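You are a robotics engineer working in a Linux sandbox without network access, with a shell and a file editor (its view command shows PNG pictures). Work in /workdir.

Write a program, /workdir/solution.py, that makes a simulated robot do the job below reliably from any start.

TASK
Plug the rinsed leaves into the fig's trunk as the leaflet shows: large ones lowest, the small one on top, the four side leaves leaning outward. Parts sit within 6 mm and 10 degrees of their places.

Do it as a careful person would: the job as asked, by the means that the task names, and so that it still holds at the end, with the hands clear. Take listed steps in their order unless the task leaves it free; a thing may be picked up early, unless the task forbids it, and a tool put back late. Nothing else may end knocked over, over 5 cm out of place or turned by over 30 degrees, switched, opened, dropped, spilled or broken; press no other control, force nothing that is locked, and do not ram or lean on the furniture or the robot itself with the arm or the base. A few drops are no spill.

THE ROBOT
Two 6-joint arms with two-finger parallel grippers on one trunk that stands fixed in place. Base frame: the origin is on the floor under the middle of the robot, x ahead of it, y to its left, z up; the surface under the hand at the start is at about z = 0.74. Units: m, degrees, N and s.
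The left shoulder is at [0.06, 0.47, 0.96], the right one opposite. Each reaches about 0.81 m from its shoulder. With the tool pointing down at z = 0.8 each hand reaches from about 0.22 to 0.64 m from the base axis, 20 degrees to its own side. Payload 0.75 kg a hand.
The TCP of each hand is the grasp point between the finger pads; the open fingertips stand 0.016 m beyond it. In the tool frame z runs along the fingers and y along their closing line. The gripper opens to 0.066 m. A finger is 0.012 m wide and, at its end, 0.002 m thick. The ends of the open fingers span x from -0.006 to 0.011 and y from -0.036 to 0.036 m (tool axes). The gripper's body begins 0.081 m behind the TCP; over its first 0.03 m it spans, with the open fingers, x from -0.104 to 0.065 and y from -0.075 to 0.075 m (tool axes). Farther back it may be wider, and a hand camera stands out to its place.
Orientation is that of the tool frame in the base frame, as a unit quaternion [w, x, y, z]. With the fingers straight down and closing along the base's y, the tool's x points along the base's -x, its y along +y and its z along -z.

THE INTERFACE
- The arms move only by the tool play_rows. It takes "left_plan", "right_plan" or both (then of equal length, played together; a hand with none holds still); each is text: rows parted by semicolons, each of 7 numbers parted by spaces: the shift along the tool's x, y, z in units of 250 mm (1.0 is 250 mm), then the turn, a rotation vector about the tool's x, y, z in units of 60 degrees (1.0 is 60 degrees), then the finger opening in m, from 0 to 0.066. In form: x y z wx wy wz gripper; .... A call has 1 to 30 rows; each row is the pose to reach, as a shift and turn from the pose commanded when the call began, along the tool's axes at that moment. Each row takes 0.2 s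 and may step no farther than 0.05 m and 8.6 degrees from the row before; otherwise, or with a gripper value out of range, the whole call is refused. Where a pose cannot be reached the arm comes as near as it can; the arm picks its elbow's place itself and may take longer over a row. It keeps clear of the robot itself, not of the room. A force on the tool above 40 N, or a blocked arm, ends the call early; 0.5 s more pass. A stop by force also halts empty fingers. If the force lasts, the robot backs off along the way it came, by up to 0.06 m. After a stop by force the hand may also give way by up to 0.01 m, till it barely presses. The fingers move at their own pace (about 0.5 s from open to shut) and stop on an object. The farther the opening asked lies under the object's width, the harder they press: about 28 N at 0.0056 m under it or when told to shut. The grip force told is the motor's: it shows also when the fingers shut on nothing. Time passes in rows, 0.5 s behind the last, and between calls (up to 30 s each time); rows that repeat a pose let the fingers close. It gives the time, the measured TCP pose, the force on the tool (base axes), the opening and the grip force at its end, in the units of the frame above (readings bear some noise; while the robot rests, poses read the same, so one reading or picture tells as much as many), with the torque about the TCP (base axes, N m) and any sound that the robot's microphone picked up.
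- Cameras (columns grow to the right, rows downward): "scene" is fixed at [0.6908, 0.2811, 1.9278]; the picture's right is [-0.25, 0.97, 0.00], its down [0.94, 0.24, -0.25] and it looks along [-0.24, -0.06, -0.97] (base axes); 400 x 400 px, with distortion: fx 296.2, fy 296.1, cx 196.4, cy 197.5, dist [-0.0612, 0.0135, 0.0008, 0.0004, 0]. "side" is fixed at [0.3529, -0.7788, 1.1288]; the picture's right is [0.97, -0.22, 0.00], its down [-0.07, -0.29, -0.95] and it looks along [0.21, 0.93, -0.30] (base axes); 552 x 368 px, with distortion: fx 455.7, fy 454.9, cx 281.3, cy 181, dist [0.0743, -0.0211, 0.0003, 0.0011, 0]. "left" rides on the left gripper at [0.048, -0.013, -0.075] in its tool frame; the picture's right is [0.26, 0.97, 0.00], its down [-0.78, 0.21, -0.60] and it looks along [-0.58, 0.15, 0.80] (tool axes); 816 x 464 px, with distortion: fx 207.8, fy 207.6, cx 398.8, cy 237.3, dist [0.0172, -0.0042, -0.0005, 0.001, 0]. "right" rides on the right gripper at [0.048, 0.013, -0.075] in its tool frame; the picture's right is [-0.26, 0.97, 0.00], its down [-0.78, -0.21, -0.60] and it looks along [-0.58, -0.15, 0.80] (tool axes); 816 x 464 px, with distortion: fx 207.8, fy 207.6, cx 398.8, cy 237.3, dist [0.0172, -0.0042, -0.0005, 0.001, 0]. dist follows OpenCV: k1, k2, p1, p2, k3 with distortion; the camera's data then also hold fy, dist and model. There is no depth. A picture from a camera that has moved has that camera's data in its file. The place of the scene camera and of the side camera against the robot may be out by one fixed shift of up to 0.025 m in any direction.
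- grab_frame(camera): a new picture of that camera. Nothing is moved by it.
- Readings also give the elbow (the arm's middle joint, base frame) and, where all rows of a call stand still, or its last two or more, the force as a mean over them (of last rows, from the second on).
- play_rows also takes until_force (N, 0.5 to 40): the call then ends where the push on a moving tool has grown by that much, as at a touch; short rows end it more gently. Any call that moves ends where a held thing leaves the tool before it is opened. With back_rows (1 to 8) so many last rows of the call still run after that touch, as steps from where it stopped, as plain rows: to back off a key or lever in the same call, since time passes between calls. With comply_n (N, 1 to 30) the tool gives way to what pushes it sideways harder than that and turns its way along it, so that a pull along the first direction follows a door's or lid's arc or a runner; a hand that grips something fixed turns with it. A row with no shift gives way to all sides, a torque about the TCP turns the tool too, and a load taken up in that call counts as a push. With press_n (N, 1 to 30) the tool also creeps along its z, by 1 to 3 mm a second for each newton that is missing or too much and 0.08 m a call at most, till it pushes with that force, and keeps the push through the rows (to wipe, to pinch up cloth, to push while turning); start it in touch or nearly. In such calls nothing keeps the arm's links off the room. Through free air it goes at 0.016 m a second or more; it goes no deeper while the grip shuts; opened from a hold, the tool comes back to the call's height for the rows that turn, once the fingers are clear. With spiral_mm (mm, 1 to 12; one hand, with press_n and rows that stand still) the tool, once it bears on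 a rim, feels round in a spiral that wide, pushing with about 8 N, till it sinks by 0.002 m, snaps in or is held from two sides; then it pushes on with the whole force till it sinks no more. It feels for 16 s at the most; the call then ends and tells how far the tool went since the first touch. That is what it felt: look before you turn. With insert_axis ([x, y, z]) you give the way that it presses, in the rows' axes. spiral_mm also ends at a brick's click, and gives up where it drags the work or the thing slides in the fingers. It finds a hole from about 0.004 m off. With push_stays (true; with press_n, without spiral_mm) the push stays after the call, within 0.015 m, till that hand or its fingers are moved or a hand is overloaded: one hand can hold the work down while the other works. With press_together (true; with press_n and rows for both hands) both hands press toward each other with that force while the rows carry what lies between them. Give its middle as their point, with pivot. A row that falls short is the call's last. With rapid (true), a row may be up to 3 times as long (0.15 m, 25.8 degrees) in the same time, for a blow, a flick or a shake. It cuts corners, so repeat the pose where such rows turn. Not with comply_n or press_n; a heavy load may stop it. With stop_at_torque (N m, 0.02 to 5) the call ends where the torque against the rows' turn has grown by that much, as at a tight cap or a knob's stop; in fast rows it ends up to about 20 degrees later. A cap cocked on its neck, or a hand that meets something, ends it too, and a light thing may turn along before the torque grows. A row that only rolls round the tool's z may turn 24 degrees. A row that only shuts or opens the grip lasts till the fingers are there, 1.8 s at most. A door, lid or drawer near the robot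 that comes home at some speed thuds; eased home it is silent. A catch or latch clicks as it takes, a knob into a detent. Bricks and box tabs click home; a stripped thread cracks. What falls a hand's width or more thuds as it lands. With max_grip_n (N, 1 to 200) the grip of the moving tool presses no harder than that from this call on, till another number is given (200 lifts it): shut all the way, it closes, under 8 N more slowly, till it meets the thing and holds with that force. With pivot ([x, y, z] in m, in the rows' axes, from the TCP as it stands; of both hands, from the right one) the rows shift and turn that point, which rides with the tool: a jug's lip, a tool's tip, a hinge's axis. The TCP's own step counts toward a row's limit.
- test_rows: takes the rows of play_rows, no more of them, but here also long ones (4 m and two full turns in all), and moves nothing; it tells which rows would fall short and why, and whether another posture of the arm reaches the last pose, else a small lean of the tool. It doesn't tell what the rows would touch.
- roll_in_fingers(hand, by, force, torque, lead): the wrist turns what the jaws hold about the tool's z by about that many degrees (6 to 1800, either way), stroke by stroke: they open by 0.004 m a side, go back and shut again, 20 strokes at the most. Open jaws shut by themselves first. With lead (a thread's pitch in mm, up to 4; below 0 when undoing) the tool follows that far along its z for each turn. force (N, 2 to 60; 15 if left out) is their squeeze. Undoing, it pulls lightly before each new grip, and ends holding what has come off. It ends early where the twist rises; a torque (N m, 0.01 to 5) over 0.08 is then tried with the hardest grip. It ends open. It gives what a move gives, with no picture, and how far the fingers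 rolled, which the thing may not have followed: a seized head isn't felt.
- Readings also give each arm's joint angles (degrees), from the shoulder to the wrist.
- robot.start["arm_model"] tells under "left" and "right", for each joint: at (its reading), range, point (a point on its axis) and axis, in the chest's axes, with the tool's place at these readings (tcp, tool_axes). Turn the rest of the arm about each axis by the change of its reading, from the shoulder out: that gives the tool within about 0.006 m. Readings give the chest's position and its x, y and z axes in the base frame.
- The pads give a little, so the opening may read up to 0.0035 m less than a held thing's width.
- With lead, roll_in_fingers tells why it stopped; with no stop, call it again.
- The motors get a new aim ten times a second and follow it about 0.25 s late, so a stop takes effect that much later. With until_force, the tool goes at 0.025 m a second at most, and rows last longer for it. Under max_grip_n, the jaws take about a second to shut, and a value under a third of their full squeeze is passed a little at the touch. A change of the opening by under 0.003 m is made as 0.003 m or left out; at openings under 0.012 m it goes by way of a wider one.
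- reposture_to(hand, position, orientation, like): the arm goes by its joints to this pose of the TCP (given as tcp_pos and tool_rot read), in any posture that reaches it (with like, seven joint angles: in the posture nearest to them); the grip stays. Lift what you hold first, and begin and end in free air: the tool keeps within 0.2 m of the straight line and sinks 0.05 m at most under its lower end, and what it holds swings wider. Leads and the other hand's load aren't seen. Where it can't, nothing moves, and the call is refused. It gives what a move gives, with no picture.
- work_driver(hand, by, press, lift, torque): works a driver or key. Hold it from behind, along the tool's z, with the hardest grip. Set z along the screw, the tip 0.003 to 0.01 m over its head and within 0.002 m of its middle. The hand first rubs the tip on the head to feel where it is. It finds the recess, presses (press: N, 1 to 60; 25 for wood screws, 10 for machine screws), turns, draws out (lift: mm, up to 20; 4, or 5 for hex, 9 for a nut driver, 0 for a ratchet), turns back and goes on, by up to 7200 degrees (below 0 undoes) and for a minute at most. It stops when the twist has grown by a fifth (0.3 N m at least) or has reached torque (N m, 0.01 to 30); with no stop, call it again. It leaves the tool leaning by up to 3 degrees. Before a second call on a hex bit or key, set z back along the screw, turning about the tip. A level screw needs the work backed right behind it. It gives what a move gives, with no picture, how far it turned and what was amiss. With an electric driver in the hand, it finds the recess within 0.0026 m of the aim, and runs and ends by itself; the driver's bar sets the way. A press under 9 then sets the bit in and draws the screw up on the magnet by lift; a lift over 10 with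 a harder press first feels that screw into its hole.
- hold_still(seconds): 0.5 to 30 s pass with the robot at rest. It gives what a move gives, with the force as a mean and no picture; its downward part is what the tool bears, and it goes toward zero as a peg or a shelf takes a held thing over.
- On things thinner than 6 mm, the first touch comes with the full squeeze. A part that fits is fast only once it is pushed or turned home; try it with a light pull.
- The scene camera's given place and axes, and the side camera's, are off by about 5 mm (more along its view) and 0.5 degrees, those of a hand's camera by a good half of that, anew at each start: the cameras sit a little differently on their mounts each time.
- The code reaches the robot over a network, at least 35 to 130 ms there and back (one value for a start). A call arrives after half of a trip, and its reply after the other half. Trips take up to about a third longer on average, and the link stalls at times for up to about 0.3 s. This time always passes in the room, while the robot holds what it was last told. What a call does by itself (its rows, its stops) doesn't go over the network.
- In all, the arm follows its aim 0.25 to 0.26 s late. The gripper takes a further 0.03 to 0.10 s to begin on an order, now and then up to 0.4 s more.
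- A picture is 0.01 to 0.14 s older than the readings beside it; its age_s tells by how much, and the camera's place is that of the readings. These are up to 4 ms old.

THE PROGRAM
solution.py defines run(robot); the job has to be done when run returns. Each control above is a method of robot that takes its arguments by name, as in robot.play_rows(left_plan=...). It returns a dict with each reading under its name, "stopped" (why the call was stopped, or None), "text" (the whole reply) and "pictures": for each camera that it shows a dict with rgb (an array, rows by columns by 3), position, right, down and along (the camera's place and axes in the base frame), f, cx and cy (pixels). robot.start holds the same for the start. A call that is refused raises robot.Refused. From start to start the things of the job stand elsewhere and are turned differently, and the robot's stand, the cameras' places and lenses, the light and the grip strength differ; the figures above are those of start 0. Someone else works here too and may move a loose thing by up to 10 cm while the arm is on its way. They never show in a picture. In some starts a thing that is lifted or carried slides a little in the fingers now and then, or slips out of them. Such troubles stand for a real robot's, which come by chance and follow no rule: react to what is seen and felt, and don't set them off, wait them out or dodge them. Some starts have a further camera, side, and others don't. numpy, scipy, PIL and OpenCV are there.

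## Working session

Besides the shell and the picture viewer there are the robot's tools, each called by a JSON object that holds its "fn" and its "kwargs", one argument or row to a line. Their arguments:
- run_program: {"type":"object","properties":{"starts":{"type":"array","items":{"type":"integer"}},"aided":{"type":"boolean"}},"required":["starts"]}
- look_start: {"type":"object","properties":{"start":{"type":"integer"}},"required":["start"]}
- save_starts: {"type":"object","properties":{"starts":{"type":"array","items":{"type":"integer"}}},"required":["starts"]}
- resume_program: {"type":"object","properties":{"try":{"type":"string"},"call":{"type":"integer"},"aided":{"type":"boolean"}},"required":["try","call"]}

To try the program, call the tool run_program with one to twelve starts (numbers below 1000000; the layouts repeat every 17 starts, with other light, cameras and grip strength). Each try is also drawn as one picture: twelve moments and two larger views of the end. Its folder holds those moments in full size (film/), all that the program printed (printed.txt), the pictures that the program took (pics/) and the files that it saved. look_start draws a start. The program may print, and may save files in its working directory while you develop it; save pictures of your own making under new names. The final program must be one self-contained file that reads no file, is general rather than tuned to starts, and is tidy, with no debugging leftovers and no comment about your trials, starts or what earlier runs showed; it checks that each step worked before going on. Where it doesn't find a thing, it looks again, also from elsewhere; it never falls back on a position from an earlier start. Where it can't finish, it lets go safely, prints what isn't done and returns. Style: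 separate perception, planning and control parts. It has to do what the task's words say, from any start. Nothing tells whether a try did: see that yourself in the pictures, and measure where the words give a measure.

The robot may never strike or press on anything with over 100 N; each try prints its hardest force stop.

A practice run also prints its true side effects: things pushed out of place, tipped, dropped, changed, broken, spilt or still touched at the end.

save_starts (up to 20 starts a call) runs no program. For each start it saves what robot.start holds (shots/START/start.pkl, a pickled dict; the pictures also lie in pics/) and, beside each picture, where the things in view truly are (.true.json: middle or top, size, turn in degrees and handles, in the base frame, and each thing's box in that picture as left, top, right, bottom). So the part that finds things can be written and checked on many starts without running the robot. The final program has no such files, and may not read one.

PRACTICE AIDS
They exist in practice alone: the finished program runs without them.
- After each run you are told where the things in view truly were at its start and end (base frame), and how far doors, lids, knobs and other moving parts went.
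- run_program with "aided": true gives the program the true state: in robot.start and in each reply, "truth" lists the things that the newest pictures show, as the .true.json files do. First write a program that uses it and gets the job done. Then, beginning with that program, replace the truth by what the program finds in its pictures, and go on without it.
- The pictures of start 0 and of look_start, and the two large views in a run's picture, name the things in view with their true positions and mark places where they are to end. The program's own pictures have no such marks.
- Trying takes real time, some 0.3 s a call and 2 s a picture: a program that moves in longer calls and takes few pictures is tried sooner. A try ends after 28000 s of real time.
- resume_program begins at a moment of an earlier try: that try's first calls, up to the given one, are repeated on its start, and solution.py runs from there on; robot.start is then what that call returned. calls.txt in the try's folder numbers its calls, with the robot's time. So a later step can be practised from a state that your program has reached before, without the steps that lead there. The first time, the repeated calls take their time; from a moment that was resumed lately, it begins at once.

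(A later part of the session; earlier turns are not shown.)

```bash
cd /workdir && cat src/e_plan.py; cat dev/tail.py
```

```text
# ==================================================================== planning

NARROW, AJAR, WIDE = 16 * MM, 26 * MM, 58 * MM  # openings of the fingers


def other_hand(name):
    return HANDS[1 - HANDS.index(name)]


def grip(azimuth, pitch, height, roll=0):
    """The tool's pose in the frame of a leaf that it holds at this height; in degrees and millimetres."""
    axes = pointing(azimuth * DEG, pitch * DEG, roll * DEG)
    return pose(UP * height * MM - axes @ PAD, axes)


def backed(T, way):
    return T @ pose(-UP * way)


def raised(T, way):
    return pose(UP * way) @ T


def blade_of(size):
    cloud = leaf_shape(size).cloud
    return cloud[cloud[:, 2] > STEM + 2 * MM]


DRAWING_GRIPS = [(1 - abs(azimuth) / 300 - abs(pitch - 25) / 100, grip(azimuth, pitch, 14.5))
                 for azimuth in range(-60, 61, 10) for pitch in (20, 25, 32, 40)]
PEG_GRIPS = [[grip(azimuth, -90, height) for azimuth in range(0, 360, 90)] for height in (-12, -15.5)]  # deep, shallow
PLUGGING_GRIPS = [grip(azimuth, pitch, height) for azimuth in np.arange(90, 271, 7.5)
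                  for pitch, height in ((0, 15), (8, 14), (16, 14), (45, 19))]
PICKING_GRIPS = {"stem": [grip(azimuth, pitch, 15, roll) for azimuth in range(0, 360, 15)
                          for pitch in (-15, 0, 20, 40, 55) for roll in (0, 180)],
                 "peg": [grip(azimuth, pitch, -11, roll) for azimuth in range(0, 360, 90)
                         for pitch in (-90, -65, -40, -15, 0, 20) for roll in (0, 180)]}
POT_GRIPS = [grip(azimuth, pitch, 167 if pitch > 0 else 161) for pitch in (30, 20, 40, 10, 55, -12)
             for azimuth in range(0, 360, 90)]
POT_PUSHES = [backed(pose([-38 * MM, 0, height * MM], pointing(0, pitch * DEG, roll * DEG)), 16 * MM)
              for height in (32, 42) for pitch, roll in ((25, 0), (30, 0), (36, 0), (44, 0), (45, 180), (55, 180))]
STANDOFF = 70 * MM


@functools.cache
def surroundings(size):
    """The points of the plant around a socket, in the frame of its seat; the leaves that are in may droop and sway."""
    seat, clouds = SEATS[size][0], [pot_shape().cloud]
    for earlier in ("large",) if size == "large" else ("large", "medium"):
        clouds += [apply(T @ nudge(spread(0, sway)), leaf_shape(earlier).cloud) for T in SEATS[earlier] if T is not seat
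                   for sway in (0, [0, 4, 2], [0, 4, -2])]
    return apply(inv(seat), np.vstack(clouds))


def finger_room(size, G):
    """The room that a grip leaves the hand as it brings a leaf over its socket, lets go of it and draws back."""
    going = [inv(backed(G, way * MM)) for way in (0, 10, 25)]
    coming = [inv(backed(raised(G, PEG + rise * MM), way * MM)) for way, rise in ((0, -6), (0, 8), (25, 12), (60, 14))]
    shape = hand_shape(NARROW)
    return min(*(shape.distance(apply(T, surroundings(size))) for T in going + coming),
               *(shape.distance(apply(T, blade_of(size))) + 1.5 * MM for T in going))


@functools.cache
def plugging_grips(size):
    """The grips that suit a socket of this size, each with its merit."""
    rooms = np.array([finger_room(size, G) for G in PLUGGING_GRIPS])
    return [(merit, G) for merit, G in zip(rooms / rooms.max(), PLUGGING_GRIPS) if merit > 0.55]


class Room:
    """The free space for one arm, with what it holds, among all else that is known."""

    LEVERS = np.array([0.8, 0.8, 0.6, 0.3, 0.35, 0.17])  # about how far the hand or its load swings per radian

    def __init__(self, world, name, opening=None, without=(), extra=()):
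        self.hand, other = world.hands[name], world.hands[other_hand(name)]
        self.chain, self.limit = self.hand.parent.chain, world.limit
        loads = [leaf for leaf in world.riders(self.hand) if leaf not in without]
        self.shapes = [self.hand.shape if opening is None else hand_shape(opening)]
        self.shapes += [leaf.shape.moved(leaf.local) for leaf in loads]
        self.hull = np.vstack([shape.cloud[ConvexHull(shape.cloud).vertices] for shape in self.shapes])
        clouds = [apply(body.pose, body.shape.cloud) for body in world.things([self.hand, *loads, *without])]
        if other not in without:
            clouds += [corners(point, 25 * MM) for point in np.linspace(*other.links(other.parent.readings)[1:], 8)]
        self.cloud = np.vstack([np.zeros((1, 3)), *clouds, *extra])

    def clearance(self, q):
        """The least distance from the hand, its load and the forearm to anything else."""
        T, elbow, wrist = self.hand.links(q)
        x, y, z = apply(T, self.hull).T
        plate = np.maximum(x - PLATE[0], z - PLATE[1]).min()
        mast = min(np.hypot(x, y).min(), length(wrist[:2]) - 35 * MM) - MAST
        cloud, offsets, forearm = apply(inv(T), self.cloud), self.cloud[::3] - elbow, wrist - elbow
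        beside = offsets - np.clip(offsets @ forearm / (forearm @ forearm), 0, 1)[:, None] * forearm
        return min(z.min() - TABLE, self.limit - x.max(), plate, mast, length(beside).min() - 35 * MM,
                   *(shape.distance(cloud) for shape in self.shapes))

    def least(self, poses):
        return min(-1 if q is None else self.clearance(q) for q in map(self.hand.joints, poses))

    def route(self, start, goal):
        """Postures that lead from start to goal by straight moves of the joints; None if none are found."""
        ends = [(q, self.clearance(q)) for q in (start, goal)]

        def way(a, b):
            return np.abs(a - b) @ self.LEVERS

        def free_share(a, b):
            done = share = 0
            while share < 1:
                q = a + (b - a) * share
                spare = self.clearance(q) - min(22 * MM, *(room - 3 * MM + 0.04 * way(q, end) for end, room in ends))
                if spare < 0:
                    return done
                done, share = share, share + (spare + 12 * MM) / max(way(a, b), MM)
            return 1

        def grow(tree, via):
            for path in sorted(tree, key=lambda path: 0.1 * len(path) + way(path[-1], via))[:2]:
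                if (share := free_share(path[-1], via)) == 1:
                    tree.append(path + [via])
                    return tree[-1]
                if share * way(path[-1], via) > 50 * MM:
                    tree.append(path + [path[-1] + 0.7 * share * (via - path[-1])])
            return None

        def shortened(path):
            far = next((k for k in range(len(path) - 1, 1, -1) if free_share(path[0], path[k]) == 1), 1)
            return [path[far]] + (shortened(path[far:]) if far < len(path) - 1 else [])

        if free_share(start, goal) == 1:
            return [goal]
        trees = [[start]], [[goal]]
        for width in np.linspace(8, 50, 400) * DEG:
            near = start + (goal - start) * np.clip(RANDOM.uniform(-0.3, 1.3), 0, 1)
            via = near + width * (RANDOM.normal(size=6) * [0.6, 0.5, 0.5, 1, 1, 1] + [-0.2, -0.7, 0, 0, 0, 0])
            if self.chain.leeway(via) > 0 and self.clearance(via) > 22 * MM:
                out, back = (grow(tree, via) for tree in trees)
                if out and back:
                    return shortened(out + back[-2::-1])
        return None


def best_of(options, rough, fine, most=40):
    """The option with the highest fine merit, and that merit; the cheap rough merit must be an upper bound of it."""
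    best = -np.inf, None
    for bound, option in sorted(((rough(option), option) for option in options), key=lambda pair: -pair[0])[:most]:
        if bound <= max(best[0], 0):
            break
        best = max(best, (min(bound, fine(option)), option), key=lambda pair: pair[0])
    return best


def effort(world, name, T):
    """How far the joints of an arm are from the pose T; about 1 for a very long way."""
    hand = world.hands[name]
    q = hand.joints(T)
    return 1 if q is None else np.abs(q - hand.parent.readings) @ Room.LEVERS / 3


def rest_pose(name):
    side = 1 if name == "left" else -1
    return pose([0.27, 0.22 * side, 1.08], pointing(-90 * DEG * side, 10 * DEG))


def plugging_poses(T):
    """The hand's poses from afar, over the socket, and with the leaf seated."""
    return [backed(raised(T, PEG + 14 * MM), STANDOFF), raised(T, PEG + 5 * MM), T]


def plan_plugging(world, leaf, seats, pot, grips=None, away=None):
    """The merit of the best way to plug a leaf in, with its seat and grip; it ignores collisions if away is None."""
    hand = world.hands[leaf.hand]
    options = [(merit, seat, G) for seat in seats for merit, G in grips or plugging_grips(leaf.size)]
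    if away is None:
        return max((min(merit, hand.ease([pot @ seat @ G])) for merit, seat, G in options), default=-1), None
    room = Room(world, leaf.hand, NARROW, [world.pot, *world.hands.values(), *world.riders(world.pot), leaf, *away])
    return best_of(options, lambda o: min(o[0], hand.ease(plugging_poses(pot @ o[1] @ o[2]))),
                   lambda o: room.least(plugging_poses(pot @ o[1] @ o[2])) / (15 * MM))


def grip_merit(world, leaf, seat):
    """How well the grip that a hand has on a leaf serves for plugging it into this seat."""
    G = inv(leaf.local)
    return plan_plugging(world, leaf, [seat], world.pot.pose, [(finger_room(leaf.size, G) / (6 * MM), G)], [])[0]


def free_seats(world, size):
    return [seat for seat in SEATS[size] if all(gap(seat, leaf.local)[0] > 15 * MM for leaf in world.riders(world.pot))]


def plan_seats(world, leaves, pot, thorough=True):
    """Shares the free seats out among leaves of one size. Returns the least merit and a seat for each leaf."""
    seats = free_seats(world, leaves[0].size)
    gone = world.leaves[:world.leaves.index(leaves[0])]
    merits = [[plan_plugging(world, leaf, [seat], pot, away=gone + leaves[:k] if thorough else None)[0]
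               for seat in seats] for k, leaf in enumerate(leaves)]
    merit, order = max((min(row[k] for row, k in zip(merits, order)), order)
                       for order in itertools.permutations(range(len(seats)), len(leaves)))
    return merit, [seats[k] for k in order]


def workability(world, leaves, pot, thorough=True):
    """The least merit of plugging these leaves in, with the pot at this pose."""
    groups = itertools.groupby(leaves, lambda leaf: leaf.size)
    return min((plan_seats(world, list(group), pot, thorough)[0] for _, group in groups), default=1)


def pot_way_is_free(world, start, goal):
    others = [body for body in world.things([world.pot, *world.hands.values()]) if world.pot not in body.lineage()]
    cloud = np.vstack([apply(body.pose, body.shape.cloud[::4]) for body in others])[:, :2]
    gaps = [length(cloud - point).min() - POT_RADIUS for point in np.linspace(start[:2, 3], goal[:2, 3], 8)]
    return min(gaps) > min(15 * MM, gaps[0] - MM) and gaps[-1] > 15 * MM


def astray(T, home):
    """How far a thing stands from its home, and by how much it is turned."""
    return length((T - home)[:2, 3]), abs(wrap(heading(T) - heading(home)))


def pot_holds(world):
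    """The ways in which a free hand can take the pot by its top socket: a merit, the hand's name and the grip."""
    pot, hands, holds = world.pot, world.hands, []
    crown = apply(pot.pose, pot.shape.cloud[pot.shape.cloud[:, 2] < 150 * MM])
    for name in (name for name in HANDS if not world.riders(hands[name])):
        room = Room(world, name, AJAR, [pot, *hands.values()], [crown])
        for G in POT_GRIPS:
            poses = [backed(pot.pose @ G, way) for way in (STANDOFF, 30 * MM, 0)]
            if (ease := hands[name].ease(poses)) > 0 and (spare := room.least(poses)) > 2.5 * MM:
                holds.append((min(ease, 0.5 + spare / (20 * MM)), name, G))
    return holds


def plan_carrying(world, holds, goal):
    """The best of the holds for carrying the pot to the goal, with its merit."""
    pot, hands = world.pot, world.hands
    rooms = {name: Room(world, name, AJAR, [pot, *hands.values(), *world.riders(pot)]) for name in HANDS}

    def poses(G):
        way = [raised(between(pot.pose, goal, share) @ G, 25 * MM) for share in np.linspace(0, 1, 5)]
        return [pot.pose @ G, *way, goal @ G, backed(goal @ G, STANDOFF)]

    return best_of(holds, lambda o: min(o[0], hands[o[1]].ease(poses(o[2]))),
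                   lambda o: rooms[o[1]].least(poses(o[2])) / (10 * MM))


def plan_workplace(world, leaves, home, holds):
    """A pose to carry the pot to, near its home, at which the arms reach the sockets of these leaves."""
    def rough(T):
        distance, turn = astray(T, home)
        reach = max((world.hands[name].ease([T @ G]) for _, name, G in holds), default=0)
        cost = (distance + 0.12 * turn) * (1 if leaves else 8)
        return np.exp(-cost) * min(reach, workability(world, leaves, T, False), 0.9 if leaves else 0.5)

    def fine(T):
        drawings = [plan_drawing(world, leaf, T)[0] for leaf in leaves[:2] if leaf.parent in world.blocks]
        return min(workability(world, leaves, T), plan_carrying(world, holds, T)[0], *drawings)

    offsets = RANDOM.uniform([-0.2, -0.13, -70 * DEG], [0, 0.15, 70 * DEG], (700, 3))
    offsets *= 1 if leaves else np.linspace(0, 0.8, len(offsets))[:, None]
    places = [upright(home[:3, 3] + [x, y, 0], heading(home) + turn) for x, y, turn in offsets]
    return best_of([T for T in places if pot_way_is_free(world, world.pot.pose, T)], rough, fine)


def plan_push(world, home):
    """A hand, its pose against the pot's wall, and a way to push that brings the pot nearer to its home; or None."""
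    pot, hands = world.pot, world.hands
    rooms = {name: Room(world, name, WIDE, [pot, *hands.values()]) for name in HANDS}
    ahead = {name: Room(world, name, WIDE, [pot, *hands.values(), *world.riders(pot)]) for name in HANDS}

    def poses(T, way):
        return [backed(T, STANDOFF), T, pose(way / 2) @ T, pose(way) @ T, backed(pose(way) @ T, STANDOFF)]

    def left(way):
        return max(astray(pose(way) @ pot.pose, home)[0], 20 * MM) / astray(pot.pose, home)[0]

    def spare(name, T, way):
        return min(rooms[name].least(poses(T, way)[:2]), ahead[name].least(poses(T, way)))

    ways = [rot(UP * turn) @ (home - pot.pose)[:3, 3] * [1, 1, 0] * np.cos(turn) * share
            for turn in np.arange(-45, 46, 15) * DEG for share in (0.9, 0.7, 0.5)]
    ways = [way for way in ways if length(way) > 15 * MM and pot_way_is_free(world, pot.pose, pose(way) @ pot.pose)]
    options = [(name, upright(pot.pose[:3, 3], bearing(way)) @ G, way)
               for way in ways for name in HANDS for G in POT_PUSHES]
    merit, option = best_of(options, lambda o: (1 - left(o[2])) * min(2 * hands[o[0]].ease(poses(*o[1:])), 1),
                            lambda o: spare(*o) / (12 * MM), 300)
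    return option if merit > 0.2 else None


def plan_drawing(world, leaf, pot, seats=()):
    """The grip to draw a leaf out of its block; best one that also serves for plugging it into one of the seats."""
    hand, T = world.hands[leaf.hand], leaf.pose
    wanted = [(1.5 + merit, G) for merit, G in plugging_grips(leaf.size)
              if plan_plugging(world, leaf, seats, pot, [(merit, G)])[0] > 0.7]
    room = Room(world, leaf.hand, NARROW, [leaf, world.pot, *world.hands.values()],
                [apply(T, blade_of(leaf.size)), apply(pot, world.pot.shape.cloud)])

    def spare(G):
        return room.least([backed(T @ G, way) for way in (0, 30 * MM, STANDOFF)])

    return best_of(wanted + DRAWING_GRIPS,
                   lambda o: o[0] * hand.ease([T @ o[1], backed(T @ o[1], STANDOFF), raised(T @ o[1], 40 * MM)]),
                   lambda o: o[0] * min(spare(o[1]) / (4 * MM), 1))


def plan_picking(world, leaf):
    """A hand and its grip to pick a leaf up, and the hand that can then get at the stem to plug it in."""
    T, hands, blade = leaf.pose, world.hands, apply(leaf.pose, blade_of(leaf.size))
    rooms = {name: Room(world, name, NARROW + 4 * MM, [leaf, *hands.values()], [blade]) for name in HANDS}
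    options = [(merit * RANDOM.uniform(0.8, 1), name, backed(G, way), name if part == "stem" else other_hand(name))
               for name in HANDS for part, grips in PICKING_GRIPS.items() for G in grips
               for merit, way in ((1, 0), (0.6, 3 * MM))]

    def poses(G):
        return [backed(T @ G, STANDOFF), backed(T @ G, 30 * MM), T @ G, raised(T @ G, 50 * MM)]

    def liking(option):
        merit, _, G, plugger = option
        return merit * (1 - 0.5 * abs((T @ G)[2, 1])) * (1 if plugger == leaf.hand else 0.3)

    return best_of(options, lambda o: liking(o) * hands[o[1]].ease(poses(o[2])),
                   lambda o: liking(o) * rooms[o[1]].least(poses(o[2])[:3]) / (6 * MM), len(options))


def plan_shoving(world, leaf):
    """A hand, its pose with the fingertips beside a fallen leaf, and the way that shoves it to a freer place."""
    hands = world.hands
    beside = {name: Room(world, name, NARROW, hands.values()) for name in HANDS}
    ahead = {name: Room(world, name, NARROW, [leaf, *hands.values()]) for name in HANDS}
    around, cloud = KDTree(ahead["left"].cloud), apply(leaf.pose, leaf.shape.cloud[::4])

    def freedom(shift):
        x = cloud[:, 0] + shift[0]
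        return min(around.query(cloud + shift)[0].min(), x.min() - PLATE[0], world.limit - 0.13 - x.max(), 0.1) / 0.1

    def poses(T, way):
        return [raised(T, STANDOFF), T, pose(way / 2) @ T, pose(way) @ T, raised(pose(way) @ T, STANDOFF)]

    options, present = [], freedom(0 * UP)
    for x, y, _ in apply(leaf.pose, midrib_of(leaf.size, RANDOM.uniform(0, 0.9, 1000))[0] * MM):
        toward, far = rot(UP * RANDOM.uniform(-np.pi, np.pi)) @ AHEAD, RANDOM.uniform(30, 90) * MM
        if freedom(toward * far / 2) > present - 0.05:
            merit = 0.3 + freedom(toward * far) - present
            for azimuth, pitch, roll, run_up in RANDOM.uniform([-180, 40, -180, 30], [180, 90, 180, 70], (3, 4)):
                axes = pointing(azimuth * DEG, pitch * DEG, roll * DEG)
                T = pose([x, y, TABLE + 10 * MM] - toward * run_up * MM - axes @ FINGERTIP, axes)
                options += [(merit, name, T, toward * (far + (run_up - 20) * MM)) for name in HANDS]
    return best_of(options, lambda o: o[0] * min(2 * hands[o[1]].ease(poses(*o[2:])), 1),
                   lambda o: beside[o[1]].least([o[2]]) > 3 * MM and ahead[o[1]].least(poses(*o[2:])) / (4 * MM), 2000)


def plan_laying(world, leaf):
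    """A pose of the hand in which its leaf lies on a free part of the table, or hangs as low over it as can be."""
    name = world.holder(leaf)
    room = Room(world, name)
    options = [pose(RANDOM.uniform([0.3, -0.3, TABLE + 4 * MM], [0.45, 0.3, TABLE + 40 * MM])) @ T @ inv(leaf.local)
               for T in lying_poses(leaf.size, 1500)]
    return best_of(options,
                   lambda T: room.hand.ease([T, raised(T, STANDOFF)]) * (1 + 10 * (TABLE - (T @ leaf.local)[2, 3])),
                   lambda T: room.least([T, raised(T, STANDOFF)]) / (3 * MM), 500)


def sharing(leaf, grips):
    """Those of the grips that leave room for the hand that holds the leaf."""
    holder, taker = hand_shape(NARROW), hand_shape(NARROW + 4 * MM)
    return [G for G in grips if all(holder.distance(apply(leaf.local @ backed(G, way), taker.cloud)) > 2 * MM
                                    for way in (0, 30 * MM))]


def plan_meeting(world, leaf, giver, grips):
    """A pose of a leaf, over free table, at which the other hand can take it; with the best of its grips."""
    taker, held = other_hand(giver), inv(leaf.local)
    rooms = [Room(world, giver, without=[world.hands[taker]]), Room(world, taker, AJAR, [leaf, world.hands[giver]])]

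    def poses(option):
        T, G = option
        return [[T @ held, backed(T @ held, STANDOFF)], [T @ G, backed(T @ G, STANDOFF)]]

    def rough(option):
        mine, yours = poses(option)
        if (ease := world.hands[giver].ease(mine)) < 0.5 or (ease := min(ease, world.hands[taker].ease(yours))) < 0.5:
            return 0
        x, _, z = apply(option[0], leaf.shape.cloud.mean(0))
        risk = z - 0.9 + 3 * max(0.32 - x, 0)
        return ease - risk - 0.5 * (effort(world, giver, mine[0]) + effort(world, taker, yours[0]))

    places = RANDOM.uniform([0.27, -0.08, 0.9], [0.36, 0.08, 1.1], (4000, 3))
    turns = Rotation.random(len(places), RANDOM).as_matrix()
    options = [(pose(p, R), G) for p, R, G in zip(places, turns, itertools.cycle(grips))]
    return best_of(options, rough, lambda o: min(room.least(p) for room, p in zip(rooms, poses(o))) / (35 * MM), 150)


def plan_view(world, name, points, nearest, pitches=(10, 70), across=np.zeros(3)):
    """A pose of the hand from which its camera sees these points, if wanted across another line of sight."""
    hand, camera, centre = world.hands[name], world.cameras[name], points.mean(0)
    room = Room(world, name, WIDE)
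    screens, fingers = world.scenery(np.eye(4), world.things([hand])), hand_shape(WIDE).moved(inv(camera.local))
    options = []
    for azimuth, pitch, roll, far in RANDOM.uniform([-180, pitches[0], -100, 0], [180, pitches[1], 100, 1], (1200, 4)):
        axes = pointing(azimuth * DEG, pitch * DEG, roll * DEG)
        sight = axes @ unit([-0.2, 0, 1])
        merit = 1 - 0.2 * far - 0.7 * abs(sight @ across)
        options.append((merit, pose(centre - sight * (nearest + 0.07 * far) - axes @ camera.local[:3, 3], axes)))

    def fine(option):
        if room.least([option[1]]) < 23 * MM:
            return 0
        eye, seen = apply(option[1], camera.local[:3, 3]), apply(inv(option[1] @ camera.local), points)
        shown = np.isinf(fingers.hits(np.zeros(3), seen).min(1)) & (np.abs(seen[:, 1]) < seen[:, 2])
        return option[0] * np.mean(shown & (screens.hits(eye, points).min(1) > length(points - eye) - 10 * MM))

    merit, option = best_of(options, lambda o: o[0] * hand.ease([o[1]]) - 0.3 * effort(world, name, o[1]), fine, 150)
    return option[1] if merit > 0 else None


# ---- development logging
import pickle,time,traceback,re
np.set_printoptions(precision=2,suppress=True,linewidth=220)
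U6=np.repeat([1e3,1/DEG],3); LOG=[]; MOVES=[]; ST={'n':0,'calls':0,'t':0}
class Spy:
    def __init__(s,r): s.r=r; s.start=r.start; s.Refused=r.Refused
    def __getattr__(s,k):
        def f(**a):
            rep=getattr(s.r,k)(**a); ST['calls']+=1; ST['t']=rep.get('t',ST['t']); ST['rep']=rep
            if rep.get('stopped') or 'short' in rep['text']: print('   !!',ST['calls'],rep['stopped'],'|',re.sub(r'\w+_(tool_rot|ft_torque|elbow|grip_force): .*','',rep['text']).replace('\n',' ')[:900])
            return rep
        return f
def _wrap(cls,name,pre=None,post=None):
    f=getattr(cls,name)
    def g(s,*a,**k):
        c=pre(s,*a,**k) if pre else None; r=f(s,*a,**k)
        if post: post(s,c,r,*a,**k)
        return r
    setattr(cls,name,g)
def _pic(s,c,r,name):
    if name in HANDS:
        cam=inv(s.arms[name].chain.tool(s.arms[name].q))@r.pose; dd=step_of(inv(ST.setdefault('m'+name,cam))@cam)*U6
        pass
    ST['n']+=1; d=dict(ST['rep']['pictures'][name]); d['rgb']=cv2.imencode('.png',d['rgb'])[1]
    LOG.append(dict(n=ST['n'],name=name,pic=d,truth=ST['rep'].get('truth'),call=ST['calls'],q={h:a.q for h,a in s.arms.items()},fits=[],state=_state(s.world)))
def _state(W): return dict(P=W.covariance.copy(),lost=[b.name for b in W.lost],b=[(b.parent.name if b.parent else None,b.local.copy(),getattr(b,'errors',None),getattr(b,'readings',None),getattr(b,'hand',None)) for b in W.bodies],open={h:a.opening for h,a in ST['W'].arms.items()})
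_wrap(Worker,'picture',post=_pic)
def _ref(s,c,r,T,cov,st): ST['ref']=ST.get('ref',[])+[(s.count,r[2],r[0],float(r[0]@np.linalg.solve(cov,r[0])),s.project(T@nudge(r[0]))[0],np.sqrt(np.diag(r[1])))]
_wrap(Outline,'refine',post=_ref)
def _fit(s,c,r,name,pic,b,least=.4,afar=False):
    fs=ST.get('ref'); f=fs and fs[0]; w=False
    for g,lead in zip((fs or [])[1:],[x[2] for x in s.doubts(b,afar)]):
        if g[1]>max(f[1]+lead,.6): f=g; w=True
    e=LOG[-1]; e['fits'].append((b.name,r,f,inv(s.cameras[name].pose)@b.pose)); e['after']=_state(s)
    print('   #%d %s sees %s: %s'%(ST['n'],name[0],b.name[:11],r)+(' n%d s%.2f%s m%.0f %s'%(f[0],f[1],' WIDE(%.2f)'%fs[0][1] if w else '',f[3],np.round(f[2]*U6,1)) if f else ''))
_wrap(World,'fit',pre=lambda *a,**k:ST.pop('ref',None),post=_fit)
def _nm(x): return x.name if isinstance(x,Body) else x if isinstance(x,str) else ''
for _n in 'set_up survey carry_pot push_pot draw hand_over line_up enter push_home inspect search find_fallen shove lay_down check_hold take let_go travel view rest withdraw plant recover pick_up put_pot_back leave'.split():
    if hasattr(Worker,_n): _wrap(Worker,_n,pre=lambda s,*a,_n=_n,**k:print('%s[c%d t%.0f r%.0f cpu%.0f] %s %s'%(' ' if _n in('take','check_hold','let_go','travel','rest','view','withdraw') else '',ST['calls'],ST['t'],time.time()-ST['t0'],time.process_time(),_n,' '.join(filter(None,map(_nm,a)))),flush=True))
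def _fol(s,c,r,path,*a,**k): MOVES.append((s.name,c,path,s.q,s.aim,k.get('free',a[2] if len(a)>2 else True)))
_wrap(Arm,'follow',pre=lambda s,*a,**k:s.q,post=_fol)
def _err(s,T): return np.round(np.r_[(s.hand.pose[:3,3]-T[:3,3])*1e3,gap(s.hand.pose,T)[1]/DEG],1)
_wrap(Arm,'glide',post=lambda s,c,r,T,*a,**k:print('    glide',s.name[0],_err(s,T),'F',np.round(ST['rep'][s.name+'_ft_force'])))
_wrap(Arm,'settle',pre=lambda s,T,*a,**k:(ST['calls'],_err(s,T)),post=lambda s,c,r,T,*a,**k:ST['calls']>c[0] and print('    settle',c[1],'x%d'%(ST['calls']-c[0]),_err(s,T)))
_wrap(Arm,'grip',post=lambda s,c,r,o:print('    grip',s.name[0],o,'->',s.opening))
def _watch(s,c,r,names,*bs,**k):
    W=s.world
    for b in bs:
        if b in W.leaves:
            if W.pot in bs:
                seat=min(SEATS[b.size],key=lambda T:gap(W.pot.pose@T,b.pose)[1]); print('    in seat',np.round(step_of(inv(W.pot.pose@seat)@b.pose)*U6,1),'tip',np.round(apply(inv(W.pot.pose@seat)@b.pose,-UP*PEG)*1e3,1),'pot tilt %.1f'%(np.arccos(min(1,W.pot.pose[2,2]))/DEG))
            elif b.parent in W.hands.values():
                G=inv(b.local); print('    held az %.0f pitch %.0f roll %.0f pad'%(bearing(G[:3,2])/DEG,-np.arcsin(G[2,2])/DEG,np.arcsin(G[2,1])/DEG),np.round(apply(G,PAD)*1e3,1))
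_wrap(Worker,'watch',post=_watch)
def _restore(w,path,n):
    e=[e for e in pickle.load(open(path,'rb'))['log'] if e['n']==n][0]; S=e['after']; W=w.world; by={b.name:b for b in W.bodies}
    W.covariance=S['P']; W.lost={by[k] for k in S['lost']}
    for b,(p,l,er,rd,h) in zip(W.bodies,S['b']):
        b.parent,b.local=by.get(p),l
        if er is not None: b.errors,b.readings=er,rd
        if h: b.hand=h
    for a in w.arms.values(): a.read(w.robot.start)
import builtins
_OUT=open('trace.txt','w'); _SUM=[]
def print(*a,**k):
    t=' '.join(map(str,a)); _OUT.write(t+'\n'); _OUT.flush()
    if not t.startswith((' ','[')): builtins.print(('#%d '%ST['n'])+t[:600])
def run(robot):
    ST['t0']=time.time(); w=ST['W']=Worker(Spy(robot))
    try: (globals().get('trial') or Worker.work)(w); w.leave()
    except Trouble as e: print('TROUBLE',e,[f.name for f in traceback.extract_tb(e.__traceback__) if f.name!='g'])
    except Exception: traceback.print_exc(file=__import__('sys').stdout)
    print('undone',[l.name for l in w.undone()],'back',w.pot_is_back(),w.home is not None and np.round(np.array(astray(w.world.pot.pose,w.home))/[MM,DEG]),'END calls',ST['calls'],'pics',ST['n'],'t',ST['t'],'real',round(time.time()-ST['t0']),'cpu',round(time.process_time()))
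    pickle.dump(dict(log=LOG,moves=MOVES),open('log.pkl','wb'))
```

```bash
cd /workdir && cat src/a_geom.py src/c_vision.py; cat tmp/s8.py dev/show.py
```

```text
"""Plugs five artificial leaves into the sockets of a potted fig trunk.

The cameras track models of the pot, the drying blocks, the leaves and the fingers. If need be, the pot is
carried by its top socket to where the arms reach all its sockets. Each leaf, the large ones first, is drawn
out of its block, re-gripped with the help of the other hand where the plant leaves no room for the first
grip, and plugged in. A leaf that falls is sought and picked up again. At the end the pot is put back.
"""
import collections
import contextlib
import dataclasses
import functools
import itertools

import cv2
import numpy as np
from scipy.spatial import ConvexHull, KDTree
from scipy.spatial.transform import Rotation

MM = 1e-3
DEG = np.pi / 180
AHEAD, LEFT, UP = np.eye(3)
TABLE = 0.74
PLATE = 0.19, 0.85  # how far ahead or how high the hands have to be to keep off the plate under the robot
MAST = 0.075  # how far the hands keep from the robot's upright axis
HANDS = ("left", "right")
RANDOM = np.random.default_rng(0)


class Trouble(Exception):
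    """A step did not work out; the message tells what was seen or felt."""


# ==================================================================== geometry

def unit(v):
    v = np.asarray(v, float)
    return v / np.maximum(np.linalg.norm(v, axis=-1, keepdims=True), 1e-12)


def length(v):
    return np.linalg.norm(v, axis=-1)


def wrap(angle):
    return (angle + np.pi) % (2 * np.pi) - np.pi


def rot(vector):
    return cv2.Rodrigues(np.asarray(vector, float))[0]


def pose(position=(0, 0, 0), matrix=np.eye(3)):
    """A rigid transform as a 4 x 4 matrix."""
    T = np.eye(4)
    T[:3, :3], T[:3, 3] = matrix, position
    return T


def upright(position, yaw):
    return pose(position, rot(UP * yaw))


def inv(T):
    return pose(-T[:3, :3].T @ T[:3, 3], T[:3, :3].T)


def apply(T, points):
    return np.asarray(points) @ T[:3, :3].T + T[:3, 3]


def nudge(step):
    """The transform of a step of six numbers: a shift and a rotation vector."""
    return pose(step[:3], rot(step[3:]))


def step_of(T):
    return np.r_[T[:3, 3], Rotation.from_matrix(T[:3, :3]).as_rotvec()]


def gap(A, B):
    """The distance and the angle between two poses."""
    cosine = (np.sum(A[:3, :3] * B[:3, :3]) - 1) / 2
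    return length(A[:3, 3] - B[:3, 3]), np.arccos(np.clip(cosine, -1, 1))


def between(A, B, share):
    return A @ nudge(step_of(inv(A) @ B) * share)


def adjoint(T):
    """Maps a small step in the frame T to the same step in the outer frame."""
    R = T[:3, :3]
    return np.block([[R, np.cross(T[:3, 3], R.T).T], [np.zeros((3, 3)), R]])


def heading(T):
    return np.arctan2(T[1, 0], T[0, 0])


def bearing(v):
    return np.arctan2(v[1], v[0])


def pointing(azimuth, pitch, roll=0.0):
    """The axes of a tool that points along the azimuth, pitched down; unrolled, its camera hangs below."""
    return rot(UP * azimuth) @ rot(LEFT * (np.pi / 2 + pitch)) @ rot(UP * roll)


def corners(centre, half):
    return np.array(list(itertools.product((-1, 1), repeat=3))) * half + centre


def ring(radius, height, count=16, centre=(0, 0)):
    a = np.arange(count) * 2 * np.pi / count
    return np.c_[centre[0] + radius * np.cos(a), centre[1] + radius * np.sin(a), np.full(count, height)]


class Chain:
    """The kinematics of one arm: waist, shoulder, elbow, forearm roll, wrist bend, wrist roll."""

    UPPER, FOREARM, HAND = np.array([0.0596, 0, 0.3]), 0.3, 0.1997
    LOW = np.array([-100, -60, 2, -175, -105, -175]) * DEG
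    HIGH = np.array([100, 70, 165, 175, 0, 175]) * DEG

    def __init__(self, name):
        self.sign = -1 if name == "left" else 1
        self.shoulder = np.array([0.06, -0.47 * self.sign, 0.96])

    def links(self, q):
        """The tool's pose, with the direction of each joint's axis and a point on it."""
        waist = rot(UP * self.sign * q[0])
        elbow = self.shoulder + waist @ rot(LEFT * q[1]) @ self.UPPER
        fore = waist @ rot(LEFT * (q[1] + q[2] - np.pi / 2)) @ rot(AHEAD * self.sign * q[3])
        wrist = elbow + fore[:, 0] * self.FOREARM
        hand = fore @ rot(LEFT * q[4]) @ rot(AHEAD * self.sign * q[5])
        axes = [UP * self.sign, waist[:, 1], waist[:, 1], fore[:, 0] * self.sign, fore[:, 1], hand[:, 0] * self.sign]
        points = [self.shoulder, self.shoulder, elbow, wrist, wrist, wrist]
        return pose(wrist + hand[:, 0] * self.HAND, hand[:, ::-1] * [-1, 1, 1]), np.array(axes), np.array(points)

    def tool(self, q):
        return self.links(q)[0]

    def jacobian(self, q):
        """The step of the tool, in its own axes, for a turn of each joint."""
        T, axes, points = self.links(q)
        return np.vstack([(np.cross(axes, T[:3, 3] - points) @ T[:3, :3]).T, (axes @ T[:3, :3]).T])

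    def joints(self, T):
        """The posture, wrist bent back, that puts the tool at T; None if it is too far away."""
        wrist = T[:3, 3] - T[:3, 2] * self.HAND - self.shoulder
        upper, kink = length(self.UPPER), np.arctan2(self.UPPER[0], self.UPPER[2])
        cosine = (wrist @ wrist - upper ** 2 - self.FOREARM ** 2) / (2 * upper * self.FOREARM)
        if abs(cosine) >= 1:
            return None
        bend = np.arccos(cosine)
        lift = np.arctan2(np.hypot(*wrist[:2]), wrist[2]) - np.arctan2(self.FOREARM * np.sin(bend),
                                                                      upper + self.FOREARM * cosine)
        fore = rot(UP * bearing(wrist)) @ rot(LEFT * (lift + bend - np.pi / 2))
        M = fore.T @ (T[:3, 2::-1] * [1, 1, -1])
        return np.array([self.sign * bearing(wrist), lift - kink, bend + kink,
                         self.sign * np.arctan2(-M[1, 0], M[2, 0]), -np.arccos(np.clip(M[0, 0], -1, 1)),
                         self.sign * np.arctan2(-M[0, 1], -M[0, 2])])

    def leeway(self, q):
        """How far a posture stays from the joints' stops, a stretched elbow and a straight wrist."""
        if q is None:
            return -np.pi
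        return min(np.min(q - self.LOW), np.min(self.HIGH - q), -q[4] - 12 * DEG, (q[2] - 24 * DEG) / 2)


# ==================================================================== perception: fitting a shape to a picture

class Picture:
    """A camera's picture, with the edges in it sorted by their direction and by the colour on their inner side."""

    TURNS = 12

    def __init__(self, data):
        self.image = data["rgb"].astype(np.float32)
        self.size = np.array(self.image.shape[1::-1])
        self.focal, self.centre = np.array([data["f"], data.get("fy", data["f"])]), np.array([data["cx"], data["cy"]])
        self.distortion = data.get("dist", np.zeros(5))
        u, _, v = np.linalg.svd(np.c_[data["right"], data["down"], data["along"]])
        self.pose = pose(data["position"], u @ v)
        self.maps = {}

    def pixels(self, points):
        depth = np.maximum(points[..., 2], MM)
        x, y = points[..., 0] / depth, points[..., 1] / depth
        r = np.minimum(x * x + y * y, 5.5)
        k1, k2, p1, p2, k3 = self.distortion
        gain = 1 + r * (k1 + r * (k2 + r * k3))
        return np.stack([x * gain + 2 * p1 * x * y + p2 * (r + 2 * x * x),
                         y * gain + 2 * p2 * x * y + p1 * (r + 2 * y * y)], -1) * self.focal + self.centre

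    def colours(self, pixels):
        pixels = pixels.astype(np.float32)
        return cv2.remap(self.image, pixels[..., 0], pixels[..., 1], cv2.INTER_LINEAR, borderMode=cv2.BORDER_REPLICATE)

    @staticmethod
    def greenness(colour):
        red, green, blue = np.moveaxis(colour, -1, 0)
        return (green - red + 0.25 * (green - blue)) / (green + red + 20)

    @staticmethod
    def likeness(tone, inner, outer):
        """How well the colours on both sides of an edge suit the outline of a part with this tone, from 0 to 1."""
        if tone in (SHOOT, BLADE):
            green = Picture.greenness(inner)
            lead = green - Picture.greenness(outer)
            plain = np.minimum(green - 0.01, lead + 0.03 if tone == BLADE else 1)
            value = np.maximum(plain, np.minimum(green + 0.035, lead - 0.015)) / 0.06
        elif tone == BLACK:
            value = np.minimum((outer - inner).mean(-1) / 6, (140 - inner.mean(-1)) / 50)
        elif tone == CLAY:
            red, beside = ((c[..., 0] - c[..., 1]) / (c[..., 0] + c[..., 1] + 10) for c in (inner, outer))
            value = np.maximum(red - 0.14, np.minimum(red - 0.1, red - beside + 0.02)) / 0.08
        else:
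            value = (inner[..., 0] - inner[..., 2]) / (inner[..., 0] + inner[..., 2] + 10) / 0.08
        return np.clip(value, 0, 1)

    def contours(self):
        """The edge pixels, the directions of their normals, and the colours behind and before them."""
        smooth = cv2.GaussianBlur(self.image, (0, 0), 0.7)
        red, green, blue = np.moveaxis(np.log(smooth + 25), -1, 0)
        layers = np.stack([(red + green + blue) / 3, 1.8 * (red - green), (red + green) / 2 - blue], -1)
        dx, dy = (cv2.Sobel(layers, cv2.CV_32F, *order) for order in ((1, 0), (0, 1)))
        strongest = np.argmax(dx * dx + dy * dy, -1)[..., None]
        dx, dy = (np.take_along_axis(d, strongest, -1)[..., 0] for d in (dx, dy))
        rows, columns = np.nonzero(cv2.Canny(np.int16(1000 * dx), np.int16(1000 * dy), 200, 350, L2gradient=True))
        normals = unit(np.c_[dx[rows, columns], dy[rows, columns]])
        pixels, normals = np.tile(np.c_[columns, rows], (2, 1)), np.r_[normals, -normals]
        inner, outer = (smooth[tuple(np.clip(np.rint(pixels + side * normals), 0, self.size - 1).astype(int).T[::-1])]
                        for side in (-1.8, 1.8))
        return pixels, bearing(normals.T), inner, outer

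    def distances(self, tone):
        """For each direction, a map of the distance to the next such edge of a part with this tone."""
        if tone not in self.maps:
            pixels, angles, inner, outer = self.contours
            suited = self.likeness(tone, inner, outer) > 0.5
            layers = np.ones((self.TURNS, *self.size[::-1]), np.uint8)
            for turn, layer in enumerate(layers):
                chosen = suited & (np.abs(wrap(angles - turn * 2 * np.pi / self.TURNS)) < 27 * DEG)
                layer[pixels[chosen, 1], pixels[chosen, 0]] = 0
                layer[:] = 2 * np.minimum(cv2.distanceTransform(layer, cv2.DIST_L2, 3), 127)
            layers[:, [0, -1]] = layers[:, :, [0, -1]] = 255
            self.maps[tone] = layers
        return self.maps[tone]

    def misses(self, pixels, normals, tones):
        """For sets of outline pixels, the distance from each one to the next edge that suits it."""
        column, row = np.moveaxis(np.clip(np.rint(pixels), 0, self.size - 1).astype(int), -1, 0)
        turn = np.rint(bearing(normals.T) * self.TURNS / (2 * np.pi)).astype(int) % self.TURNS
        result = np.zeros(row.shape)
        for tone in set(tones):
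            chosen = tones == tone
            result[..., chosen] = self.distances(tone)[turn[chosen], row[..., chosen], column[..., chosen]] / 2
        return result

    def snap(self, pixels, normals, tones, reach):
        """Seeks an edge along each normal. Returns how far out it lies, and how sure it is from 0 to 1."""
        steps = np.arange(-reach - 2.5, reach + 2.6, 0.5)
        line, tangents = pixels[:, None] + normals[:, None] * steps[:, None], normals[:, None, ::-1] * [1, -1]
        profile = sum(self.colours(line + tangents * side) for side in (-1.2, 0, 1.2)) / 3
        change, inner, outer, steps = profile[:, 5:-3] - profile[:, 3:-5], profile[:, :-8], profile[:, 8:], steps[4:-4]
        height = np.sqrt(change.mean(-1) ** 2 + 4 * change.var(-1))
        strength = height / ((inner + outer).mean(-1) / 2 + 25)
        for tone in set(tones):
            strength[tones == tone] *= self.likeness(tone, inner[tones == tone], outer[tones == tone])
        before, peak, after = height[:, :-2], height[:, 1:-1], height[:, 2:]
        strength = strength[:, 1:-1] * (peak >= before) * (peak > after)
        offsets = steps[1:-1] + 0.25 * (before - after) / np.minimum(before - 2 * peak + after, -1e-6)
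        best = np.arange(len(pixels)), np.argmax(strength / (strength + 0.12) / (1 + (steps[1:-1] / reach) ** 2), 1)
        return np.clip(offsets[best], -reach, reach), strength[best] ** 2 / (strength[best] ** 2 + 0.04 ** 2)


class Outline:
    """The samples of a shape's outline that a camera should see; T and the other shapes are in the camera's frame."""

    # For each tone: how far the model may be off, and how much a sample counts in the search.
    SLACK = np.array([0, 0.2, 1.2, 0.35, 0.8, 0.5, 0.7]) * MM
    WEIGHT = np.array([0, 1.5, 1, 1, 0.7, 0.5, 0.3])

    def __init__(self, picture, T, shape, others=None, most=300):
        eye = inv(T)[:3, 3]
        points, stretch, one, two = np.moveaxis(shape.edges, 1, 0)
        tones, rays = shape.tones[shape.owners], unit(points - eye)
        facing = np.array([np.sum(rays * one, 1), np.sum(rays * two, 1)])
        crease = (facing.max(0) < -0.15) & (np.sum(one * two, 1) < 0.3) & np.isin(tones, (SHOOT, WOOD))
        seen = apply(T, points)
        pixels = picture.pixels(seen)
        inside = np.all((pixels > 3) & (pixels < picture.size - 4), 1) & (seen[:, 2] > 15 * MM)
        kept = np.flatnonzero(((facing.prod(0) < 0) | crease) & inside & (tones != UNSEEN))
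        spans = length(picture.pixels(apply(T, points[kept] + stretch[kept])) - pixels[kept])
        kept = kept[np.diff(np.floor(np.cumsum(np.r_[0, spans]) / 2.5)) > 0]

        outward = unit(np.cross(rays[kept], stretch[kept]))
        outward *= np.sign(np.sum(outward * (one + two)[kept], 1))[:, None]
        ranges = length(points[kept] - eye)
        beside = points[kept] + outward * (ranges * 1.5 / picture.focal[0])[:, None]
        hits = shape.hits(eye, beside)
        hits[np.arange(len(kept)), shape.owners[kept]] = np.inf
        behind = shape.tones
        if others:
            hits, behind = np.c_[hits, others.hits(np.zeros(3), apply(T, beside))], np.r_[behind, others.tones]
        free = ~np.any((hits < ranges[:, None] + MM) | (np.isfinite(hits) & (behind == tones[kept, None])), 1)
        self.count = free.sum()
        chosen = np.flatnonzero(free)[np.linspace(0, self.count - 1, min(most, self.count)).astype(int)]
        self.picture, self.points, self.tones = picture, points[kept[chosen]], tones[kept[chosen]]
        self.tangents, self.outward = unit(stretch[kept[chosen]]), outward[chosen]
        self.slack = np.hypot(0.35, self.SLACK[self.tones] * picture.focal[0] / ranges[chosen])
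        self.weights = self.WEIGHT[self.tones] / max(self.WEIGHT[self.tones].sum(), 1)

    def project(self, T):
        """The samples' pixels, their outward normals, and how the pixels move with a step of the shape."""
        pixels = self.picture.pixels(apply(T, self.points))
        shifted = [self.picture.pixels(apply(T, self.points + 1e-5 * axis)) for axis in np.eye(3)]
        slopes = np.stack(shifted - pixels, -1) / 1e-5
        normals = unit(np.einsum("nij,nj->ni", slopes, self.tangents))[:, ::-1] * [1, -1]
        normals *= np.sign(np.einsum("ni,nij,nj->n", normals, slopes, self.outward))[:, None]
        return pixels, normals, np.concatenate([slopes, np.cross(self.points[:, None], slopes)], -1)

    def scores(self, seen, normals, scale):
        """How well sets of the samples, in the camera's frame, lie on edges; scale is the tolerance in pixels."""
        misses = self.picture.misses(self.picture.pixels(seen), normals, self.tones)
        return 1 / (1 + (misses / scale) ** 2) @ self.weights

    def search(self, T, covariance):
        """The likeliest step from T, found by a population of guesses that is narrowed down."""
        _, normals, slopes = self.project(T)
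        root = np.linalg.cholesky(covariance)
        _, spread, axes = np.linalg.svd(slopes.reshape(-1, 6) @ root / np.sqrt(len(slopes)), full_matrices=False)
        guesses = np.r_[np.zeros((1, 6)), RANDOM.normal(size=(1500, 6))]
        for scale in np.geomspace(np.clip(spread[0] / 2, 3, 12), 2, 5):
            steps = guesses @ axes @ root.T
            turns = T[:3, :3] @ Rotation.from_rotvec(steps[:, 3:]).as_matrix()
            seen = self.points @ turns.transpose(0, 2, 1) + apply(T, steps[:, :3])[:, None]
            scores = self.scores(seen, normals, scale) - np.sum(guesses ** 2, 1) / 200
            elite = guesses[np.argsort(-scores)[:24]]
            sizes = np.minimum(0.6 * scale / spread, 0.7) * RANDOM.uniform(0.2, 1, (480, 1))
            guesses = np.r_[elite, np.repeat(elite, 20, 0) + RANDOM.normal(size=(480, 6)) * sizes]
        return steps[np.argmax(scores)]

    def refine(self, T, covariance, step):
        """Draws the outline onto the edges. Returns the step from T, its covariance and the share that fits."""
        prior = np.linalg.inv(covariance)
        for reach in (4, 3, 3, 2, 2, 2):
            pixels, normals, slopes = self.project(T @ nudge(step))
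            offsets, sure = self.picture.snap(pixels, normals, self.tones, reach)
            slopes, slack = np.einsum("ni,nij->nj", normals, slopes), np.maximum(self.slack, (reach - 1.5) / 2)
            weights = sure / (slack ** 2 * (1 + (offsets / (1.5 * slack)) ** 2) ** 2) / 4
            information = prior + slopes.T @ (slopes * weights[:, None])
            step = step + np.linalg.solve(information, slopes.T @ (weights * offsets) - prior @ step)
        return step, np.linalg.inv(information), self.weights @ ((sure > 0.4) & (np.abs(offsets) < 0.6 + self.slack))
exec(open('/workdir/dev/show.py').read().split("if __name__")[0])
ims=[]
for run,n in (('33:75',226),('33:75',227),('33:78',220),('30:54',173),('33:78',71),('33:81',157)):
    L={e['n']:e for e in load(run)['log']}; e=L[n]
    W,by=world_at(e); leaf=W.held(); name=W.holder(leaf); pic=pic_of(e)
    if name!=e['name']: print('other cam',run,n); name=e['name']
    T0=leaf.local; cov=W.covariance.copy(); res=[]; t=time.time()
    for way in itertools.product(range(-84,85,28),range(-50,51,25),(-10,0,10,20)):
        T=slipped(T0,*way); W.place(leaf,leaf.parent,T,spread([4,1,4],[4,12,4]),inv(T)@pose(PAD)); W.loosen(leaf,spread(0,[0,0,12]))
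        m=W.match(name,pic,leaf)
        if m:
            G=inv(T@nudge(m[0])); o=Outline(pic,inv(W.cameras[name].pose)@leaf.pose@nudge(m[0]),leaf.shape,W.scenery(W.cameras[name].pose,W.things([leaf])))
            res.append((m[2],o.count,way,'az %.0f pitch %.0f roll %.0f pad'%(bearing(G[:3,2])/DEG,-np.arcsin(G[2,2])/DEG,np.arcsin(G[2,1])/DEG),np.round(apply(G,PAD)*1e3,1),o.project(inv(W.cameras[name].pose)@leaf.pose@nudge(m[0]))[0]))
    res.sort(key=lambda r:-r[0]); G=inv(T0); print(run,n,'t %.0f'%(time.time()-t),'was az %.0f pitch %.0f'%(bearing(G[:3,2])/DEG,-np.arcsin(G[2,2])/DEG),np.round(apply(G,PAD)*1e3,1),'open',e['state']['open'])
    for r in res[:5]: print('   %.2f'%r[0],*r[1:5])
    ims.append(draw(pic,[(res[0][5],(255,0,255))],(280,0,520,380),1.8,.7))
mont(ims,3,'/workdir/tmp/a.png')
"""show.py RUN n[,n..] [scale] [half]: overlay of the logged fits"""
exec(open('/workdir/dev/off.py').read())
def load(run):
    r,_,s=str(run).partition(':'); return pickle.load(open(glob.glob('/workdir/runs/%03d_start%s/log.pkl'%(int(r),s or '*'))[0],'rb'))
def pic_of(e): d=dict(e['pic']); d['rgb']=cv2.imdecode(d['rgb'],1); return Picture(d)
def world_at(e,key='state'):
    W=World(); S=e[key]; by={b.name:b for b in W.bodies}; W.covariance=S['P'].copy(); W.lost={by[k] for k in S['lost']}
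    for b,(p,l,er,rd,h) in zip(W.bodies,S['b']):
        b.parent,b.local=by.get(p),l
        if er is not None: b.errors,b.readings=er,rd
        if h: b.hand=h
    for h in HANDS: W.hands[h].shape=hand_shape(round(S['open'][h],4))
    return W,by
if __name__=='__main__' and sys.argv[0].endswith('show.py'):
    L={e['n']:e for e in load(sys.argv[1])['log']}; s=float(sys.argv[3]) if len(sys.argv)>3 else 1.5; hw=int(sys.argv[4]) if len(sys.argv)>4 else 150; ims=[]
    for n in map(int,sys.argv[2].split(',')):
        e=L[n]; p=pic_of(e); sets=[(f[4],(255,0,255) if r else (255,255,0)) for _,r,f,_ in e['fits'] if f]
        if e['name']=='scene': crop=None
        else: crop=(405-hw,max(0,130-hw),405+hw,max(0,130-hw)+int(hw*1.7))
        im=draw(p,sets,None,s,.8) if crop is None else draw(p,sets,None,s,.8)[int(crop[1]*s):int(crop[3]*s),int(crop[0]*s):int(crop[2]*s)]
        cv2.putText(im,f"{n} {e['name']}",(3,14),0,.5,(0,255,255),1); ims.append(im)
    mont(ims,max(1,1400//max(i.shape[1] for i in ims)),'/workdir/tmp/a.png')
```

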